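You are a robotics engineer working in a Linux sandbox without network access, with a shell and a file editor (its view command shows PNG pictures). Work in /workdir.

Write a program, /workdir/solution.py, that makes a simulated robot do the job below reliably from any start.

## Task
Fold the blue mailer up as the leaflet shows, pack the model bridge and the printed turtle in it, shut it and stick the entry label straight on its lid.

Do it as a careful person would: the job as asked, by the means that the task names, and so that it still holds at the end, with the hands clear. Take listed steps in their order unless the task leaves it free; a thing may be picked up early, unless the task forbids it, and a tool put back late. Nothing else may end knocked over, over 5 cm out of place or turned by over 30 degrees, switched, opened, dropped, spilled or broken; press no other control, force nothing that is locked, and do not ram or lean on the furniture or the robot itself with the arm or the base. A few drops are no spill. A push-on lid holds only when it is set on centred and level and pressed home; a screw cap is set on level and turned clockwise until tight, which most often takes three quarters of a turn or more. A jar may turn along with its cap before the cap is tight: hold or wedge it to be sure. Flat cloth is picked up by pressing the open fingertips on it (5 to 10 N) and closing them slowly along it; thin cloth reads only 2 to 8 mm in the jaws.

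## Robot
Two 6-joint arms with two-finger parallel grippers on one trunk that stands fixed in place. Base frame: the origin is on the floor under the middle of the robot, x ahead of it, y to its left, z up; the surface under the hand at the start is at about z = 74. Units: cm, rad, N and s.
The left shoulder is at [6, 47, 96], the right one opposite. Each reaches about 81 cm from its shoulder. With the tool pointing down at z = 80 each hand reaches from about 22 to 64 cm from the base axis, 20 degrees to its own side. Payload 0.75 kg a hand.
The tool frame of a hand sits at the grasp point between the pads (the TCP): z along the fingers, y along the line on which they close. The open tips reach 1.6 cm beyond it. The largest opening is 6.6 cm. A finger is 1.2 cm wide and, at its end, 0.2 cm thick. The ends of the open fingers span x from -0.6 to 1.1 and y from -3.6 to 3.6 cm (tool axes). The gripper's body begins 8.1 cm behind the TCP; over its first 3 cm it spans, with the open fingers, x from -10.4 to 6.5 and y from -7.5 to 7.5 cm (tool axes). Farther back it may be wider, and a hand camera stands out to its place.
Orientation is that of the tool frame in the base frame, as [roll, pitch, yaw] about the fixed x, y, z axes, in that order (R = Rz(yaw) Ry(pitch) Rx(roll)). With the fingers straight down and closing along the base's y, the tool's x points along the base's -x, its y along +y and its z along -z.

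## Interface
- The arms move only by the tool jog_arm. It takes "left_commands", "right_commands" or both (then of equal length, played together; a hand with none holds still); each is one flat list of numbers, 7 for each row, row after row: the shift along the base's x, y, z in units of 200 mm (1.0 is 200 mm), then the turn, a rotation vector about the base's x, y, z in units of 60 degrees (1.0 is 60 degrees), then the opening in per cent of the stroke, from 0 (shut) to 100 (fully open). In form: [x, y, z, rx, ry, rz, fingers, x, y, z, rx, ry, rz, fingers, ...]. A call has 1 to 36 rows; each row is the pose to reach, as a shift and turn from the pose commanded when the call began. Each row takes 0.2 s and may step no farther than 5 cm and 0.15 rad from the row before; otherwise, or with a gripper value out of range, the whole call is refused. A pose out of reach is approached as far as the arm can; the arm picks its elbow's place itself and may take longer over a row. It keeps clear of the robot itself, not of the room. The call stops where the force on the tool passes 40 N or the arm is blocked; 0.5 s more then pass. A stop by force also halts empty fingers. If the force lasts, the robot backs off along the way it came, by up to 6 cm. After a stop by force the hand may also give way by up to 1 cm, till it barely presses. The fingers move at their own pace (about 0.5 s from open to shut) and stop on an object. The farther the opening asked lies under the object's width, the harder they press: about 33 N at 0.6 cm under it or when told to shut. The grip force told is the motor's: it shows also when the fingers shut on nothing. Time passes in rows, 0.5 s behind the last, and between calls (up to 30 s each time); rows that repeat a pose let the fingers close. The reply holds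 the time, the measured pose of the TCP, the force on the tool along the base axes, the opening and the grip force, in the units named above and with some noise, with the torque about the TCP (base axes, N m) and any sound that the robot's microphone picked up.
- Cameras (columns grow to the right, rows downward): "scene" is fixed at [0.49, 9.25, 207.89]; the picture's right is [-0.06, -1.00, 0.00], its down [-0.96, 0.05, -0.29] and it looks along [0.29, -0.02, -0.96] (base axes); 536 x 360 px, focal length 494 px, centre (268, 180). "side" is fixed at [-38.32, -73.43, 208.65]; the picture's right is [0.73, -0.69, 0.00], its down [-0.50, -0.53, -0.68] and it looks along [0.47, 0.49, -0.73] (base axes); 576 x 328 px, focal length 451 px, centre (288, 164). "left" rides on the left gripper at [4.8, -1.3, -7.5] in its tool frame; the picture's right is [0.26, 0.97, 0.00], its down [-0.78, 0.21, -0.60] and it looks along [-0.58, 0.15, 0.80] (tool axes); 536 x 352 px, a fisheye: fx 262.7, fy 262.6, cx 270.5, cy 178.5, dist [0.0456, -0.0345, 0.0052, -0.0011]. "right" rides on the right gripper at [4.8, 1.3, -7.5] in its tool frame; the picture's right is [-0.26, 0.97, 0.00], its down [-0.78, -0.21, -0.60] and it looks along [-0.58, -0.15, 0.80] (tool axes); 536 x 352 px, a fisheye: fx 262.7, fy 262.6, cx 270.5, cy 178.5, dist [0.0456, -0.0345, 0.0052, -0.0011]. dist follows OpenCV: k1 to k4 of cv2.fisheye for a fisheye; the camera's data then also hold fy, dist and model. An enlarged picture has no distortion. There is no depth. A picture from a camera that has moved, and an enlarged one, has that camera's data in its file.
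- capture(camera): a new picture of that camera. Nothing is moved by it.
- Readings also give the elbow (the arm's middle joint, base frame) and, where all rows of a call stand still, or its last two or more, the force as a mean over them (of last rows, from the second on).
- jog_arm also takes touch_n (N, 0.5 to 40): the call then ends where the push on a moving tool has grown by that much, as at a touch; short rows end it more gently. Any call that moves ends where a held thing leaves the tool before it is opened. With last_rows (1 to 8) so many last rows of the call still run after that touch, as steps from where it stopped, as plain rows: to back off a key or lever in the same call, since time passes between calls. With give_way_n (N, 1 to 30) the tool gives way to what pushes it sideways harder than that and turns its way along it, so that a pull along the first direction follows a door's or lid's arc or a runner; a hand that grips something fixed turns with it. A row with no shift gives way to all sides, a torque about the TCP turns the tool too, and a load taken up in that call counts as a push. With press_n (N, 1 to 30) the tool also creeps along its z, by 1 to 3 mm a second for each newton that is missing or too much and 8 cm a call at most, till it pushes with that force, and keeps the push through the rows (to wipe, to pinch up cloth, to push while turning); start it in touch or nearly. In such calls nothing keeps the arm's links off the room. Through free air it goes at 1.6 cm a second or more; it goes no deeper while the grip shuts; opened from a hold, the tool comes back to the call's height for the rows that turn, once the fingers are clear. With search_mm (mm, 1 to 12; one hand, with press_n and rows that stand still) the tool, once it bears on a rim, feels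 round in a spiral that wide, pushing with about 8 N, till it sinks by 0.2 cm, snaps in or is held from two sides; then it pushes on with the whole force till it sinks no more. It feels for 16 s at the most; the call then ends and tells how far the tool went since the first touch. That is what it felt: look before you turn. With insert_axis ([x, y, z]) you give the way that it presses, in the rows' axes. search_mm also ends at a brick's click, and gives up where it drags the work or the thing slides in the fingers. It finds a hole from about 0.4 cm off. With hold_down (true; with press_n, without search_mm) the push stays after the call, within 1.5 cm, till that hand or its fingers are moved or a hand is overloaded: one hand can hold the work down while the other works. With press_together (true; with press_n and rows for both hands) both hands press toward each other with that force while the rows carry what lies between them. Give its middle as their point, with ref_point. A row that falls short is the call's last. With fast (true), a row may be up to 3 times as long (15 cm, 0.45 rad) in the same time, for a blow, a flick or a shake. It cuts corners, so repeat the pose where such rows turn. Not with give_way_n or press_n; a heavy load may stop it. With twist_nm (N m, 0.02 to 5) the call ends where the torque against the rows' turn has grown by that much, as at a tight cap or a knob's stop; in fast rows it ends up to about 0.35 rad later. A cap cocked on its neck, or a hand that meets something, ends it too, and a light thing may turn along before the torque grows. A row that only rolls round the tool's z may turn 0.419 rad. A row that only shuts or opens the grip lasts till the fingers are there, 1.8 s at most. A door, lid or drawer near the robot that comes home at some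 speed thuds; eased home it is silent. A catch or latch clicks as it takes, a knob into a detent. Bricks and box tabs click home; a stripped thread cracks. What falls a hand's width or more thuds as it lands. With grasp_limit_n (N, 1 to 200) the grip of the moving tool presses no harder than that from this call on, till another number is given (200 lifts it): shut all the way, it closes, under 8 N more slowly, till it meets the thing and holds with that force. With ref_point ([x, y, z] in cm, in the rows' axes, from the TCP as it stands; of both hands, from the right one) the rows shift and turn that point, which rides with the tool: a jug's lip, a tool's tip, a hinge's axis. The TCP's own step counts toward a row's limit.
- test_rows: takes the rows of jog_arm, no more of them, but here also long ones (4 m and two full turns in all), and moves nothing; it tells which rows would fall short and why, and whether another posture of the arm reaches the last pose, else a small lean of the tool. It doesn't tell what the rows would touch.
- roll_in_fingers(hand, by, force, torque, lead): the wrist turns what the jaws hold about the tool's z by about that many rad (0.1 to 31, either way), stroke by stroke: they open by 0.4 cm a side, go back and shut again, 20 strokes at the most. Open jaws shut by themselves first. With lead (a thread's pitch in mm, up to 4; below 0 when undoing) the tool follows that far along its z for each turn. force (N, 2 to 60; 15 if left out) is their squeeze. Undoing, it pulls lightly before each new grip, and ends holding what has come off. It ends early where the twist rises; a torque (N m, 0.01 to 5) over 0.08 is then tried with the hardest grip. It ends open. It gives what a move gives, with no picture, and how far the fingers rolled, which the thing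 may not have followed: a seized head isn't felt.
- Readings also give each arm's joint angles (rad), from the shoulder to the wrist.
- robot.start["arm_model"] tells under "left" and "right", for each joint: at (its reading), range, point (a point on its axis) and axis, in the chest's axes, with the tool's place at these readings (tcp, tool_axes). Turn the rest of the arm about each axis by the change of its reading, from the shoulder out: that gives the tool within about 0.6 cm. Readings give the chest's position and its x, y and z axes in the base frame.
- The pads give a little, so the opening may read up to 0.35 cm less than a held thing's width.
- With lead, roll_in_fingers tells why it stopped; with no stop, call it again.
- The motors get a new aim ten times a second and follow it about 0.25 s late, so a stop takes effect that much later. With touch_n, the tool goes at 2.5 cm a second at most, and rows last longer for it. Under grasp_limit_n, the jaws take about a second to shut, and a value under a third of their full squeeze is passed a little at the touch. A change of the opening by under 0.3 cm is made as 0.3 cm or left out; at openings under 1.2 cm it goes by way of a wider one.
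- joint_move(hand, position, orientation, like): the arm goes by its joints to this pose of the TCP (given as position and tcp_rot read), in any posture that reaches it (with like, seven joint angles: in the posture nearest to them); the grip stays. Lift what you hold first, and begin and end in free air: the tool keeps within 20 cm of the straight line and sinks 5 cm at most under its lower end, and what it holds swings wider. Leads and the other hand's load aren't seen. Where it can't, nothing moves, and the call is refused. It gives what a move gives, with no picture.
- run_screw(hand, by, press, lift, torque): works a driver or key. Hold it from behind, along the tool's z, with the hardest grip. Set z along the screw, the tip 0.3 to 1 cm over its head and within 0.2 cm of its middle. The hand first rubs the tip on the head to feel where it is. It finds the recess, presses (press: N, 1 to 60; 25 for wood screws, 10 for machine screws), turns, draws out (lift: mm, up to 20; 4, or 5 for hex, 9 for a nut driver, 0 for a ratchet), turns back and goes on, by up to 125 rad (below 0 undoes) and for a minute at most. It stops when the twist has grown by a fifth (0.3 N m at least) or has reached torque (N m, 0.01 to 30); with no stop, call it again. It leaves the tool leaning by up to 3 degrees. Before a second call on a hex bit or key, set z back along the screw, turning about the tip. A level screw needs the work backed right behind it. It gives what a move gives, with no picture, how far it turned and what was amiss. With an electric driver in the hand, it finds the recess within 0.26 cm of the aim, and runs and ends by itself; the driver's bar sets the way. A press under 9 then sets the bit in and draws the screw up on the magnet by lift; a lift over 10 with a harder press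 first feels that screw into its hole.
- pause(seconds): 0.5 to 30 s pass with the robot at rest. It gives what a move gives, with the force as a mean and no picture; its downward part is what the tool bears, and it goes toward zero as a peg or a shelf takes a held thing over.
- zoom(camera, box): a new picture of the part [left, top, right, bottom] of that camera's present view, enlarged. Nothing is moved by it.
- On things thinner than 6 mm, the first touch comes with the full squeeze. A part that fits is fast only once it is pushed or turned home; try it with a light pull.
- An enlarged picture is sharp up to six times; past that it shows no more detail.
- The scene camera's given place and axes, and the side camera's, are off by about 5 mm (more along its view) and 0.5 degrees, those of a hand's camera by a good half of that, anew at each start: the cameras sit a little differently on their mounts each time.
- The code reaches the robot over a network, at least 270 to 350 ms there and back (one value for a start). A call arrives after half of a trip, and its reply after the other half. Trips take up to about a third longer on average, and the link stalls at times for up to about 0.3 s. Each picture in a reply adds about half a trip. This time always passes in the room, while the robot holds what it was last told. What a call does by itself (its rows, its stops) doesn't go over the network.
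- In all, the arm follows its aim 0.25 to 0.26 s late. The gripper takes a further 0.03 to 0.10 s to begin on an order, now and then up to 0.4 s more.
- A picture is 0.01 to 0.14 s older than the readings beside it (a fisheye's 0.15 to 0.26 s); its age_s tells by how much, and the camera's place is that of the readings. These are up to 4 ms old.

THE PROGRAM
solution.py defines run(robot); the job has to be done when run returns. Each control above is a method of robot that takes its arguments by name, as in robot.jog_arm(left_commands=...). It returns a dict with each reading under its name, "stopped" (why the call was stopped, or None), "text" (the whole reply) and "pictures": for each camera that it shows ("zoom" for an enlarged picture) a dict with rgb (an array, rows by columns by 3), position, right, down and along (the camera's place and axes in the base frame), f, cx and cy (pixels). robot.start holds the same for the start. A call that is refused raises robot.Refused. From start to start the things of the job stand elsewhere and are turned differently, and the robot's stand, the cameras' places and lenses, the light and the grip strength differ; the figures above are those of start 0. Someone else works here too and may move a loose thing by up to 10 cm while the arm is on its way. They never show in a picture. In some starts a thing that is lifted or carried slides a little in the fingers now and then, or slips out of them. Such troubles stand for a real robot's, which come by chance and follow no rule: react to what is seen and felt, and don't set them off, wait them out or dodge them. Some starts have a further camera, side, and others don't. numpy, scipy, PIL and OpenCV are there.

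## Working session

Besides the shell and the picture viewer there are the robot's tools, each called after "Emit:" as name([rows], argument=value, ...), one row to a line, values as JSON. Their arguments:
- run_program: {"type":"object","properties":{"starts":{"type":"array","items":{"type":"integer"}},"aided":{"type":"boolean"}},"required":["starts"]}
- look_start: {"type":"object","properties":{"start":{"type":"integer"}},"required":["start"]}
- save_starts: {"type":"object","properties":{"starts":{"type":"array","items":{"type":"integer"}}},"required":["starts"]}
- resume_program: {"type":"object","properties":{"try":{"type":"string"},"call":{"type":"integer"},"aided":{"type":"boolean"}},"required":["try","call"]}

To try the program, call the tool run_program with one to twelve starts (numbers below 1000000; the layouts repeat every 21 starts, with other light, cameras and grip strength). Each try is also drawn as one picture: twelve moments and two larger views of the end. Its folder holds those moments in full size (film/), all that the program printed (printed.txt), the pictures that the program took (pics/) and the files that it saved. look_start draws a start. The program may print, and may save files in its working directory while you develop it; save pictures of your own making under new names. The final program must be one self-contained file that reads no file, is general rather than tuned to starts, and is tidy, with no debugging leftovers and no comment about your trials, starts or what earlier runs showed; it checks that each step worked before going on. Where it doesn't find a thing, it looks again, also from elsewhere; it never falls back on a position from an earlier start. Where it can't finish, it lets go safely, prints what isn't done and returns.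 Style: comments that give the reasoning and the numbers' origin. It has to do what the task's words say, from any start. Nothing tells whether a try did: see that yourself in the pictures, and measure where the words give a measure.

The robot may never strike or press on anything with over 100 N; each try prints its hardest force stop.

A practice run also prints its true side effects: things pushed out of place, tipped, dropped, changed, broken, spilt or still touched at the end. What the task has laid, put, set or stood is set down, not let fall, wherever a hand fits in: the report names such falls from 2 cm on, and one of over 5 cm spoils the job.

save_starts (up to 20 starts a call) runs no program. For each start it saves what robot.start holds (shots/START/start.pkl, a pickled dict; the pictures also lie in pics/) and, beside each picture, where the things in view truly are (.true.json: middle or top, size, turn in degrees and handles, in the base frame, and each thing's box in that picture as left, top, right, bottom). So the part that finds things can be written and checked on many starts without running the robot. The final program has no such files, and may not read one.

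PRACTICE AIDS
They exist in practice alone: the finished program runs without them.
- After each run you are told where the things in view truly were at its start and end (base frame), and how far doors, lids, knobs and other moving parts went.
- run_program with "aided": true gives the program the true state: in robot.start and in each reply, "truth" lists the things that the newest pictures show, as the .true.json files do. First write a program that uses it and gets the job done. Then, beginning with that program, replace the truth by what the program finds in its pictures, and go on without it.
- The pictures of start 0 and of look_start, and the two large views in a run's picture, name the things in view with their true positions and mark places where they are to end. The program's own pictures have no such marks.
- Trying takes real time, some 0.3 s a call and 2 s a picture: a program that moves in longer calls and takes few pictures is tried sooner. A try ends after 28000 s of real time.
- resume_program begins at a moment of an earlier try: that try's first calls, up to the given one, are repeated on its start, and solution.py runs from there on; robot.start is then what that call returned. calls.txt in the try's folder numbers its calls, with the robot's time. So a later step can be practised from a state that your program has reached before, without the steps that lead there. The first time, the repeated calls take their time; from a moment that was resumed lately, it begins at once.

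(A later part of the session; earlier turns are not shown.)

```bash
cd /workdir && ls && cat sum.sh tr.sh && ./sum.sh 100 | cut -c1-260 | head -120
```

```text
__pycache__
dev
dryall.sh
last.sh
lt.sh
mk.sh
mont.py
pics
runs
shots
solution.py
src
start0
sum.sh
tr.sh
#!/bin/bash
# sum.sh RUN: one line per start, then its irregularities
cd /workdir/runs
for d in $1_start*; do f=$d/log.txt; echo "## ${d#*_} d$(grep -c ' drag' $f) s$(grep -c '  slide' $f) L$(grep -c '  L ' $f) $(tail -1 $f | cut -c1-220)"; grep -E '^  (!!|P) ' $f | grep -v 'heard: click$' | cut -c3-110 | head -${2:-6}; done
#!/bin/bash
awk -v a=$2 -v b=$3 '$2>=a && $2<=b' /workdir/runs/$1/trace.txt | sed 's/  */ /g; s/\[ /[/g; s/ \]/]/g; s/\. / /g; s/\.\]/]/g; s/perform/p/; s/-0\([] ]\)/0\1/g' | cut -c1-170
## start10 d2 s4 L23 FAIL 6 fold and lock the left side wall 503 Trouble('the left side wall springs open') side_wall:2004
!! 275 stopped in row 4 (right hand): the held thing left the tool; the commanded pose is now the measured o
!! 291 stopped in row 5 (left hand): FORCE at 40 N 
!! 351 stopped in row 18 (left hand): FORCE at 40 N 
P 409 Once more: the left side wall does not stay up.
P 454 Once more: the left side wall does not stay up.
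P 499 Once more: the left side wall does not stay up.
## start12 d2 s4 L18 == 14: call 492, 1141 s sim, 1595 real
!! 390 stopped in row 2 (right hand): FORCE at 40 N 
## start14 d2 s4 L10 FAIL 5 fold and lock the right side wall 308 Trouble('the right side wall springs open') side_wall:2004
P 299 Once more: the left hand finds no free way to [44. -1. 82.].
P 302 Once more: the left hand finds no free way to [44. -1. 82.].
P 306 Once more: the left hand finds no free way to [44. -1. 82.].
## start15 d2 s3 L10 FAIL 5 fold and lock the right side wall 293 Trouble('the mailer is nowhere to be seen') search:1635 < look:1689 < side_wall:2004
!! 280 left hand out of reach, approached as far as the arm can: row 9 (row 9: the arm would meet the other 
P 280 Once more: the left arm cannot take its hand to [36.  0. 81.].
## start16 d2 s4 L18 == 14: call 507, 1135 s sim, 1602 real
!! 303 stopped in row 5 (right hand): FORCE at 40 N 
!! 396 stopped in row 2 (right hand): FORCE at 40 N 
## start17 d3 s3 L9 FAIL 5 fold and lock the right side wall 306 Trouble('the right side wall springs open') side_wall:2004
!! 266 stopped in row 6 (right hand): FORCE at 44 N 
P 266 Once more: a hand was stopped on its way.
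P 278 Once more: the left hand finds no free way to [ 42. -22.  82.].
P 288 Once more: the left hand finds no free way to [ 45. -25.  82.].
P 298 Once more: the left hand finds no free way to [ 45. -26.  82.].
## start18 d3 s7 L17 == 14: call 535, 1255 s sim, 1725 real
!! 372 stopped in row 14 (left hand): the held thing left the tool; the commanded pose is now the measured o
P 372 Once more: a hand was stopped on its way.
!! 430 stopped in row 2 (right hand): FORCE at 40 N 
## start19 d3 s7 L17 == 14: call 514, 1169 s sim, 1608 real
## start23 d3 s4 L19 == 14: call 522, 1216 s sim, 1665 real
## start24 d2 s8 L17 FAIL 14 stick the label on 541 Trouble('the label is not on the lid') stick_label:2100
!! 324 stopped in row 2 (right hand): FORCE at 40 N 
P 515 Once more: the left arm cannot take its hand to [ 42. -12.  83.].
P 527 Once more: the right hand finds no free way to [77. 27. 82.].
P 537 Once more: the right hand finds no free way to [80. 33. 84.].
## start26 d5 s7 L10 FAIL 5 fold and lock the right side wall 394 Trouble('a hand was stopped on its way') travel:1716 < park:1727 < stand_back:1777 < side_wall:2004
!! 369 stopped in row 21 (right hand): the held thing left the tool; the commanded pose is now the measured 
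!! 392 stopped in row 4 (right hand): FORCE at 46 N 
P 392 Once more: a hand was stopped on its way.
!! 394 stopped in row 3 (right hand): FORCE at 49 N 
## start28 d3 s6 L14 FAIL 6 fold and lock the left side wall 388 Trouble('a hand was stopped on its way') travel:1716 < park:1727 < stand_back:1777 < side_wall:2004
!! 386 stopped in row 6 (left hand): FORCE at 43 N 
P 386 Once more: a hand was stopped on its way.
!! 388 stopped in row 4 (left hand): FORCE at 46 N 
```

```bash
cd /workdir && wc -l src/*
```

```text
   104 src/00_head.py
   320 src/10_motion.py
   145 src/15_room.py
    97 src/20_mailer.py
    26 src/25_things.py
   343 src/30_vision.py
   342 src/40_fold.py
    56 src/45_label.py
   150 src/50_place.py
   331 src/55_bench.py
   226 src/60_job.py
  2140 total
```

```bash
cd /workdir && cat src/00_head.py src/10_motion.py src/20_mailer.py
```

```text
import collections
import contextlib
import copy
import functools
import itertools
import re

import cv2
import numpy as np
from scipy import ndimage
from scipy.optimize import approx_fprime, least_squares
from scipy.spatial import ConvexHull
from scipy.spatial.transform import Rotation

HANDS = ("left", "right")
SIDE = {"left": -1, "right": 1}          # which end of the mailer a hand works at
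OTHER = {"left": "right", "right": "left"}
TABLE_Z = 74.0
U, V, UP = np.eye(3)


class Trouble(Exception):
    """A step cannot be done, or did not work."""


class OutOfReach(Trouble):
    """An arm cannot take a pose."""


# ---------------------------------------------------------------- geometry

def unit(v):
    v = np.asarray(v, float)
    return v / np.linalg.norm(v, axis=-1, keepdims=True)


def sind(a):
    return np.sin(np.radians(a))


def cosd(a):
    return np.cos(np.radians(a))


def wrap(a, period=360.0):
    return (a + period / 2) % period - period / 2


def rx(a):
    c, s = cosd(a), sind(a)
    return np.array([[1, 0, 0], [0, c, -s], [0, s, c]])


def ry(a):
    c, s = cosd(a), sind(a)
    return np.array([[c, 0, s], [0, 1, 0], [-s, 0, c]])


def rz(a):
    c, s = cosd(a), sind(a)
    return np.array([[c, -s, 0], [s, c, 0], [0, 0, 1]])


def from_rotvec(v):
    return cv2.Rodrigues(np.asarray(v, float))[0]


def to_rotvec(R):
    return Rotation.from_matrix(R).as_rotvec()


class Frame:
    """A rigid placement: local points -> outer points."""

    def __init__(self, p=(0, 0, 0), R=None):
        self.p = np.array(p, float)
        self.R = np.eye(3) if R is None else R

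    def __call__(self, points):
        return np.asarray(points, float) @ self.R.T + self.p

    def __matmul__(self, other):
        return Frame(self(other.p), self.R @ other.R)

    def inv(self):
        return Frame(-self.R.T @ self.p, self.R.T)

    @property
    def yaw(self):
        return np.degrees(np.arctan2(self.R[1, 0], self.R[0, 0]))


def stacked(frames):
    return Frame([frame.p for frame in frames], np.array([frame.R for frame in frames]))


def blend(a, b, share):
    return Frame(a.p + share * (b.p - a.p), from_rotvec(share * to_rotvec(b.R @ a.R.T)) @ a.R)


def apart(a, b, size=10):
    """How far two frames put a thing of this size from itself."""
    return np.linalg.norm(a.p - b.p) + size * np.linalg.norm(to_rotvec(b.R @ a.R.T))

# ---------------------------------------------------------------- the arms

OPEN = 6.6
TIP = np.array([0.25, 0.0, 1.6])          # middle of the fingers' ends, tool frame
POINT_DOWN = np.diag([-1.0, 1.0, -1.0])


def axes(camera, tilt=0.0, bank=0.0):
    """Tool axes for fingers that point down, with the hand camera toward azimuth `camera`.

    `tilt` leans the hand toward its camera, `bank` across that, toward azimuth `camera` - 90.
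    """
    return rz(camera) @ rx(bank) @ ry(tilt) @ rz(180) @ POINT_DOWN


def camera_frame(picture):
    right, down, along = (picture[axis] for axis in ("right", "down", "along"))
    return Frame(picture["position"], Rotation.from_matrix(np.column_stack([right, down, along])).as_matrix())


class Pose:
    """Where a hand is to be: the middle of its fingertips, its axes and its opening.

    With `finger`, `point` is the end of the finger that lies toward that direction.
    `force` is what the fingertips are to exert there.
    """

    def __init__(self, point, R, gap=0.0, finger=(0, 0, 0), force=(0, 0, 0)):
        self.p = np.asarray(point, float) - np.sign(R[:, 1] @ finger) * gap / 2 * R[:, 1]
        self.R = R
        self.gap = gap
        self.force = np.asarray(force, float)

    def mirrored(self):
        flip = np.array([-1, 1, 1])
        return Pose(self.p * flip, flip[:, None] * self.R * [1, -1, 1], self.gap, force=self.force * flip)

    def of(self, hand):
        """Poses are written for the right hand."""
        return self if hand == "right" else self.mirrored()

    def placed(self, frame):
        return Pose(frame(self.p), frame.R @ self.R, self.gap, force=frame.R @ self.force)

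    def pushing(self, force):
        return Pose(self.p, self.R, self.gap, force=force)

    def shifted(self, by):
        return Pose(self.p + by, self.R, self.gap)

    def raised(self, by):
        return self.shifted(by * UP)

    def backed(self, by):
        return self.shifted(-by * self.R[:, 2])

    def opened(self, gap):
        return Pose(self.p, self.R, gap)

    @property
    def tool(self):
        return Frame(self.p - self.R @ TIP, self.R)


class Arm:
    """Kinematics of one arm, with what makes it differ from its readings and commands."""

    JOINTS = [0, 1, 3, 4, 5, 6]                       # the third of the seven readings is a dummy
    TOOL = np.array([[0, 0, 1.0], [0, 1, 0], [-1, 0, 0]])   # tool axes in the last link's

    def __init__(self, hand, start):
        model = start["arm_model"][hand]
        points = np.array(model["point"]) + start["chest position"]
        self.hand = hand
        self.shoulder = points[1]
        self.upper = np.linalg.norm(points[3] - points[1])
        self.fore = np.linalg.norm(points[5] - points[3])
        self.reach = np.linalg.norm(np.array(model["tcp"]) + start["chest position"] - points[5])
        bend = np.arccos(unit(points[3] - points[1]) @ unit(points[5] - points[3]))
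        self.crook = model["at"][3] - bend             # the elbow sits ahead of the upper arm's line
        turn = np.sign(model["axis"][0][2])           # the left arm's three rolls count the other way
        self.sense = np.array([turn, 1, 1, turn, 1, turn])
        self.range = np.array(model["range"])[self.JOINTS]
        self.offsets = np.zeros(6)                    # true minus read joint angles
        self.mount = np.zeros(6)                      # the hand camera's shift (cm) and turn (rad)
        self.read(start)
        self.camera = self.tool_read.inv() @ camera_frame(start["pictures"][hand])
        self.gap = self.read_gap
        self.laden = False
        self.goal = self.q.copy()                     # read angles that the last move aimed at
        self.push = np.zeros(3)                       # and the force that it was to exert
        self.drag = np.zeros(6)                       # side of the friction band of each joint
        # The hands start pointing straight down and hang below their command.
        self.command = Frame([*self.tool_read.p[:2], self.tool_read.p[2] + 0.65], POINT_DOWN)
        self.doubt = 0.7                              # the share of a miss that is put down to that guess

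    def read(self, reply):
        self.tool_read = Frame(reply[self.hand + "_position"],
                               Rotation.from_euler("xyz", reply[self.hand + "_tcp_rot"]).as_matrix())
        self.q = np.array(reply[self.hand + "_joint angles"])[self.JOINTS]
        self.read_gap = reply[self.hand + "_finger_gap"]
        self.force = np.array(reply[self.hand + "_wrist_force"])

    def links(self, q):
        """Elbow, wrist and tool axes at the joint angles q."""
        a = np.degrees(q * self.sense)
        waist = rz(a[0])
        elbow = self.shoulder + waist @ ry(a[1] + np.degrees(self.crook)) @ (self.upper * UP)
        fore = waist @ ry(a[1] + a[2] - 90)
        return elbow, elbow + self.fore * fore[:, 0], fore @ rx(a[3]) @ ry(a[4]) @ rx(a[5]) @ self.TOOL

    def forward(self, q):
        _, wrist, R = self.links(q)
        return Frame(wrist + self.reach * R[:, 2], R)

    def inverse(self, tool):
        """Joint angles for one tool frame or a stack of them, with the elbow up and the wrist bent down.

        Also gives how much of its length the arm has to spare.
        """
        d = tool.p - self.reach * tool.R[..., 2] - self.shoulder
        far = np.linalg.norm(d, axis=-1)
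        lift = np.arccos(np.clip((self.upper ** 2 + far ** 2 - self.fore ** 2) / (2 * self.upper * far), -1, 1))
        bend = np.arccos(np.clip((far ** 2 - self.upper ** 2 - self.fore ** 2) / (2 * self.upper * self.fore), -1, 1))
        waist, lean = np.arctan2(d[..., 1], d[..., 0]), np.arccos(d[..., 2] / far) - lift
        fore = Rotation.from_euler("ZY", np.stack([waist, lean + bend - np.pi / 2], -1))
        W = fore.inv().as_matrix() @ tool.R @ self.TOOL.T
        q = [waist, lean - self.crook, bend + self.crook, np.arctan2(W[..., 1, 0], -W[..., 2, 0]),
             np.arccos(np.clip(W[..., 0, 0], -1, 1)), np.arctan2(W[..., 0, 1], W[..., 0, 2])]
        return np.stack(q, -1) * self.sense, self.upper + self.fore - far

    def ease(self, tool):
        """Read joint angles for true tool frames, and their margin from the arm's limits (cm, or tenths of a rad)."""
        q, spare = self.inverse(tool)
        q = q - self.offsets
        stops = np.minimum(q - self.range[:, 0], self.range[:, 1] - q).min(-1)
        # A straight wrist is singular: its two rolls would spin.
        return q, np.min([spare - 0.7, 10 * (stops - 0.06), 10 * (q[..., 4] - 0.1)], axis=0)

    def angles_for(self, pose):
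        q, margin = self.ease(pose.tool)
        if margin < -0.4:                             # the margins are for planning; a move may use some up
            raise OutOfReach(f"the {self.hand} arm cannot take its hand to {np.round(pose.p)}")
        return q

    def pose_at(self, q, gap):
        tool = self.forward(q + self.offsets)
        return Pose(tool(TIP), tool.R, gap)

    @property
    def pose(self):
        """Where the hand truly is."""
        return self.pose_at(self.q, self.read_gap)

    @property
    def target(self):
        """Where the hand was last sent."""
        return self.pose_at(self.goal, self.gap)

    def load(self, q):
        """Gravity's moments (N m) on the joints, from rough link masses (kg)."""
        elbow, wrist, R = self.links(q)
        out = rz(np.degrees(q[0] * self.sense[0]))[:, 0]
        e, w, t = (elbow - self.shoulder) @ out, (wrist - elbow) @ out, R[:, 2] @ out
        at_elbow = 0.0981 * (1.64 * w + 10.0 * t)
        return np.array([0, at_elbow + 0.0981 * 2.79 * e, at_elbow, 0, 0, 0])

    def sag(self, q):
        """How far the joints rest beyond their command (fitted: rad per N m)."""
        return self.load(q) * [0, 0.002, 0.0011, 0, 0, 0]

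    def band(self, q):
        """How far friction makes each joint trail its command (fitted; it grows with load)."""
        return ([2, 2.5, 4, 3.4, 3.8, 3] + np.abs(self.load(q)) * [0, 1.2, 0.8, 0, 0, 0]) / 1000

    def give(self, q, force):
        """How far each joint's command has to lead for the fingertips to exert a force.

        The waist is by far the softest joint, so a plain push beyond a surface would
        come out askew. Measured: 3 mm/N across the arm, 0.5 along it and 0.85 downward.
        """
        if not force.any():
            return np.zeros(6)
        here = self.forward(q)(TIP)
        levers = np.array([self.forward(q + d)(TIP) - here for d in 1e-4 * np.eye(6)]) / 1e-2
        return levers @ force * [0.0125, 0.0029, 0.0033, 0.016, 0.003, 0]

    def command_for(self, q, drag, push):
        return self.forward(q - self.sag(q) + drag * self.band(q) + self.give(q, push))

    def halt(self, push):
        """Guess the command of an arm that has not got to where it was sent."""
        self.command = self.command_for(self.q, 0, push)
        self.goal, self.push, self.doubt = self.q.copy(), push, 0.7

    def between(self, q0, pose, step, swing, least=1):
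        """Joint angles, one set a row, that take the fingertips straight to a pose.

        With `swing` the wrist joints go evenly to their new angles, which keeps a large
        turn off the straight wrist and the roll's end stops; else the tool turns evenly.
        """
        first = self.pose_at(q0, pose.gap)
        q1 = self.angles_for(pose)
        turn = to_rotvec(pose.R @ first.R.T)
        spin = np.abs(q1 - q0).max() / 0.12 if swing else np.abs(q1 - q0).max() / 0.3
        count = int(np.ceil(max(1, least, np.linalg.norm(pose.p - first.p) / step, np.linalg.norm(turn) / 0.09, spin)))
        path = []
        for t in np.arange(1, count + 1) / count:
            point = first.p + t * (pose.p - first.p)
            if swing:
                q = q0 + t * (q1 - q0)
                q[:3] = least_squares(lambda a: self.pose_at(np.r_[a, q[3:]], 0).p - point, q[:3], method="lm").x
            else:
                q = self.angles_for(Pose(point, from_rotvec(t * turn) @ first.R))
            if np.abs(q - (path[-1] if path else q0)).max() > 0.8:
                raise OutOfReach(f"the {self.hand} wrist would flip on the way to {np.round(pose.p)}")
            path.append(q)
        return path

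    def plan(self, poses, step, swing):
        """Commands, one a row, that make up for sag and friction on the way through poses."""
        rows = []
        q0, drag, last, before, gap = self.goal, self.drag, self.command, self.push, self.gap
        for pose in poses:
            ramp = int(np.ceil(np.linalg.norm(pose.force - before) / 5))
            if pose.force.any():
                path = self.between(q0, pose, step, swing, ramp)
                ramp = len(path)
            else:                                     # stop pushing before leaving, or the work is dragged
                path = [q0] * ramp + self.between(q0, pose, step, swing)
            for i, q in enumerate(path, 1):
                push = pose.force if i >= ramp else before + (pose.force - before) * i / ramp
                # A joint that moves by 2 mrad has to be pulled from the far edge of its band.
                drag = np.clip(drag + (q - q0) / 0.001, -1, 1)
                for share in np.arange(1, 0.4, -0.05):                # rather push less than be refused
                    command = self.command_for(q, drag, share * push)
                    if not push.any() or off_platform(self.hand, command, pose.gap) > 0.5:
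                        break
                turn = to_rotvec(command.R @ last.R.T)
                parts = int(max(np.linalg.norm(turn) / 0.145, np.linalg.norm(command.p - last.p) / 4.8)) + 1
                for t in np.arange(1, parts + 1) / parts:
                    rows.append((blend(last, command, t), gap + (pose.gap - gap) * i / len(path), q, drag, push))
                q0, last = q, command
            before, gap = pose.force, pose.gap
        return rows


class Rig:
    """The robot, moved by true poses of its fingertips."""

    def __init__(self, robot):
        self.robot = robot
        self.arms = {hand: Arm(hand, robot.start) for hand in HANDS}
        self.scene_mount = np.zeros(6)                # the scene camera's shift (cm) and turn (rad)
        self.clicks = 0

    def __getitem__(self, hand):
        return self.arms[hand]

    def take(self, reply):
        for arm in self.arms.values():
            arm.read(reply)
        self.clicks += sum("heard" in line and "click" in line for line in reply["text"].split("\n"))

    def move(self, paths, step=1.0, swing=False, rest=0, free=False, **options):
        """Take each named hand through its poses; `step` is cm a row.

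        `free` says that the hands end in free air, where any miss is an error in the
        command that we keep track of, and is learnt from. Returns whether the move ran through.
        """
        plans = {hand: self[hand].plan([poses] if isinstance(poses, Pose) else poses, step, swing)
                 for hand, poses in paths.items()}
        count = max(map(len, plans.values())) + rest
        holding = {hand: arm.target.pushing(0.9 * arm.push) for hand, arm in self.arms.items()
                   if hand not in plans and arm.push.any()}
        if not self.play({hand: rows + rows[-1:] * (count - len(rows)) for hand, rows in plans.items()}, options):
            if holding:                               # a stop also ends the other hand's push
                self.move(holding)
            return False
        if free:
            for hand in plans:
                arm = self[hand]
                miss = arm.pose.p - arm.target.p
                if np.linalg.norm(miss) > 0.9:        # more than friction explains
                    arm.doubt = 0.7
                arm.command.p += arm.doubt * np.clip(miss, -2, 2)
                arm.doubt = max(0.2, 0.65 * arm.doubt)
        return True

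    def play(self, plans, options):
        """Send rows to the robot, 36 at a time."""
        while any(plans.values()):
            orders = {}
            for hand, rows in plans.items():
                start = self[hand].command
                orders[hand + "_commands"] = [float(n) for command, gap, *_ in rows[:36] for n in (
                    *(command.p - start.p) / 20, *to_rotvec(command.R @ start.R.T) / np.radians(60),
                    np.clip(100 * gap / OPEN, 0, 100))]
            reply = self.robot.jog_arm(**orders, **options)
            for hand, rows in plans.items():
                arm = self[hand]
                arm.command, arm.gap, arm.goal, arm.drag, arm.push = rows[:36][-1]
            self.take(reply)
            if not reply["stopped"] and "out of reach" not in reply["text"]:
                plans = {hand: rows[36:] for hand, rows in plans.items()}
                continue
            for hand, arm in self.arms.items():
                if reply["stopped"]:                  # that resets both commands
                    arm.halt(np.zeros(3))
                elif f"{hand} hand out of reach" in reply["text"]:
                    arm.halt(arm.push)
            # Card that slides from between the jaws is taken for a lost load; then the fold goes on.
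            row = re.search(r"stopped in row (\d+).*left the tool", reply["text"])
            if not row or any(arm.laden for arm in self.arms.values()):
                return False
            for hand, rows in plans.items():
                command, *rest = rows[min(int(row[1]), len(rows)) - 1]
                plans[hand] = [(blend(self[hand].command, command, t), *rest) for t in (0.35, 0.7, 1)] + rows[int(row[1]):]
        return True

# ---------------------------------------------------------------- the mailer
# Mailer frame: u to the right, v toward the lid, z up, origin under the middle of the
# floor. All sizes were measured on enlarged pictures of the flat blank.

CARD = 0.28                               # thickness; the creases lie at half of it
HALF_U, HALF_V, WALL = 8.83, 4.65, 5.7    # floor's half sizes, height of the walls
EAR_U, EAR_END = 8.49, 12.7
TOP_U, INNER_U, INNER_END = 14.53, 15.2, 20.7
LID_V, TUCK_V, TUCK_END = 10.35, 19.3, 24.45
WING_U, WING_END = 7.73, 12.5
FLOOR = block((-HALF_U, HALF_U), (-HALF_V, HALF_V), [0])


def both_halves(half):
    return half + [(-u, v) for u, v in half[::-1]]


def list_panels():
    """Name: parent, direction from the crease to the free end, crease's place, outline."""
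    panels = {
        "floor": (None, 0, 0, both_halves([(HALF_U, -HALF_V), (HALF_U, HALF_V)])),
        "front wall": ("floor", -90, HALF_V, both_halves([(EAR_U, -LID_V), (EAR_U, -HALF_V)])),
        "back wall": ("floor", 90, HALF_V, both_halves([(EAR_U, HALF_V), (EAR_U, LID_V)])),
        "lid": ("back wall", 90, LID_V, both_halves([(WING_U, LID_V), (WING_U, TUCK_V)])),
        "tuck flap": ("lid", 90, TUCK_V, both_halves([(7.25, TUCK_V), (7.25, 22.45), (6.98, 23.45),
                                                     (6.25, 24.18), (5.25, TUCK_END)]))}
    ear = [(EAR_U, 5.0), (EAR_END, 5.0), (EAR_END, 8.55), (10.3, 10.05), (EAR_U, 10.1)]
    for hand, s in SIDE.items():
        for name, parent, crease, outline in (
                ("front ear", "front wall", EAR_U, [(u, -v) for u, v in ear[::-1]]),
                ("back ear", "back wall", EAR_U, ear),
                ("outer wall", "floor", HALF_U, [(HALF_U, -4.75), (TOP_U, -4.75), (TOP_U, 4.75), (HALF_U, 4.75)]),
                ("wall top", hand + " outer wall", TOP_U,
                 [(TOP_U, -4.35), (INNER_U, -4.35), (INNER_U, 4.35), (TOP_U, 4.35)]),
                ("inner wall", hand + " wall top", INNER_U,
                 [(INNER_U, -4.33), (INNER_END, -4.05), (INNER_END, 4.05), (INNER_U, 4.33)]),
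                ("lid wing", "lid", WING_U, [(WING_U, 10.6), (8.6, 10.8), (10, 11.6), (11.4, 12.9),
                                             (WING_END, 14.4), (WING_END, 17.0), (WING_U, 18.65)])):
            panels[f"{hand} {name}"] = (parent, 90 - 90 * s, crease, [(s * u, v) for u, v in outline[::s]])
    return panels


def cut_faces(name):
    """Those narrow faces of a panel that are no creases, as rows of indices into its corners."""
    outline = np.array(PANELS[name][3])
    count = len(outline)
    creases = [np.isclose(outline @ (cosd(direction), sind(direction)), crease)
               for other, (parent, direction, crease, _) in PANELS.items() if parent and name in (other, parent)]
    return np.array([(i, j, j + count, i + count) for i, j in zip(range(count), np.roll(range(count), -1))
                     if not any(on[i] and on[j] for on in creases)], int).reshape(-1, 4)


PANELS = list_panels()
CUT_FACES = {name: cut_faces(name) for name in PANELS}


class Mailer:
    """Where the mailer lies and how far each crease is folded (degrees)."""

    def __init__(self, frame, folds=None):
        self.frame = frame
        self.folds = {**dict.fromkeys(PANELS, 0.0), **(folds or {})}

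    def folded(self, folds):
        return Mailer(self.frame, {**self.folds, **folds})

    def panel(self, name):
        """Takes points of the flat blank to where this panel has them, in the mailer frame."""
        parent, direction, crease, _ = PANELS[name]
        if parent is None:
            return Frame()
        R = rz(direction) @ ry(-self.folds[name]) @ rz(-direction)
        pivot = rz(direction) @ (crease, 0, CARD / 2)
        return self.panel(parent) @ Frame(pivot - R @ pivot, R)

    def corners(self, name, z=CARD / 2):
        """A panel's outline in the base frame."""
        return (self.frame @ self.panel(name))([(u, v, z) for u, v in PANELS[name][3]])

    def slabs(self):
        """Each panel's corners in the base frame: those of its outer face, then those of its inner face."""
        return {name: (self.frame @ self.panel(name))([(u, v, z) for z in (0, CARD) for u, v in PANELS[name][3]])
                for name in PANELS}

    @property
    def showing(self):
        """The panels that are not shut in."""
        return [name for name in PANELS
                if not ("ear" in name and self.folds[name.split()[0] + " wall top"] > 80)
                and not (PANELS[name][0] == "lid" and self.folds["lid"] > 80 and self.folds[name] > 80)]

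    def shape(self):
        return Shape(list(self.slabs.values()))
```

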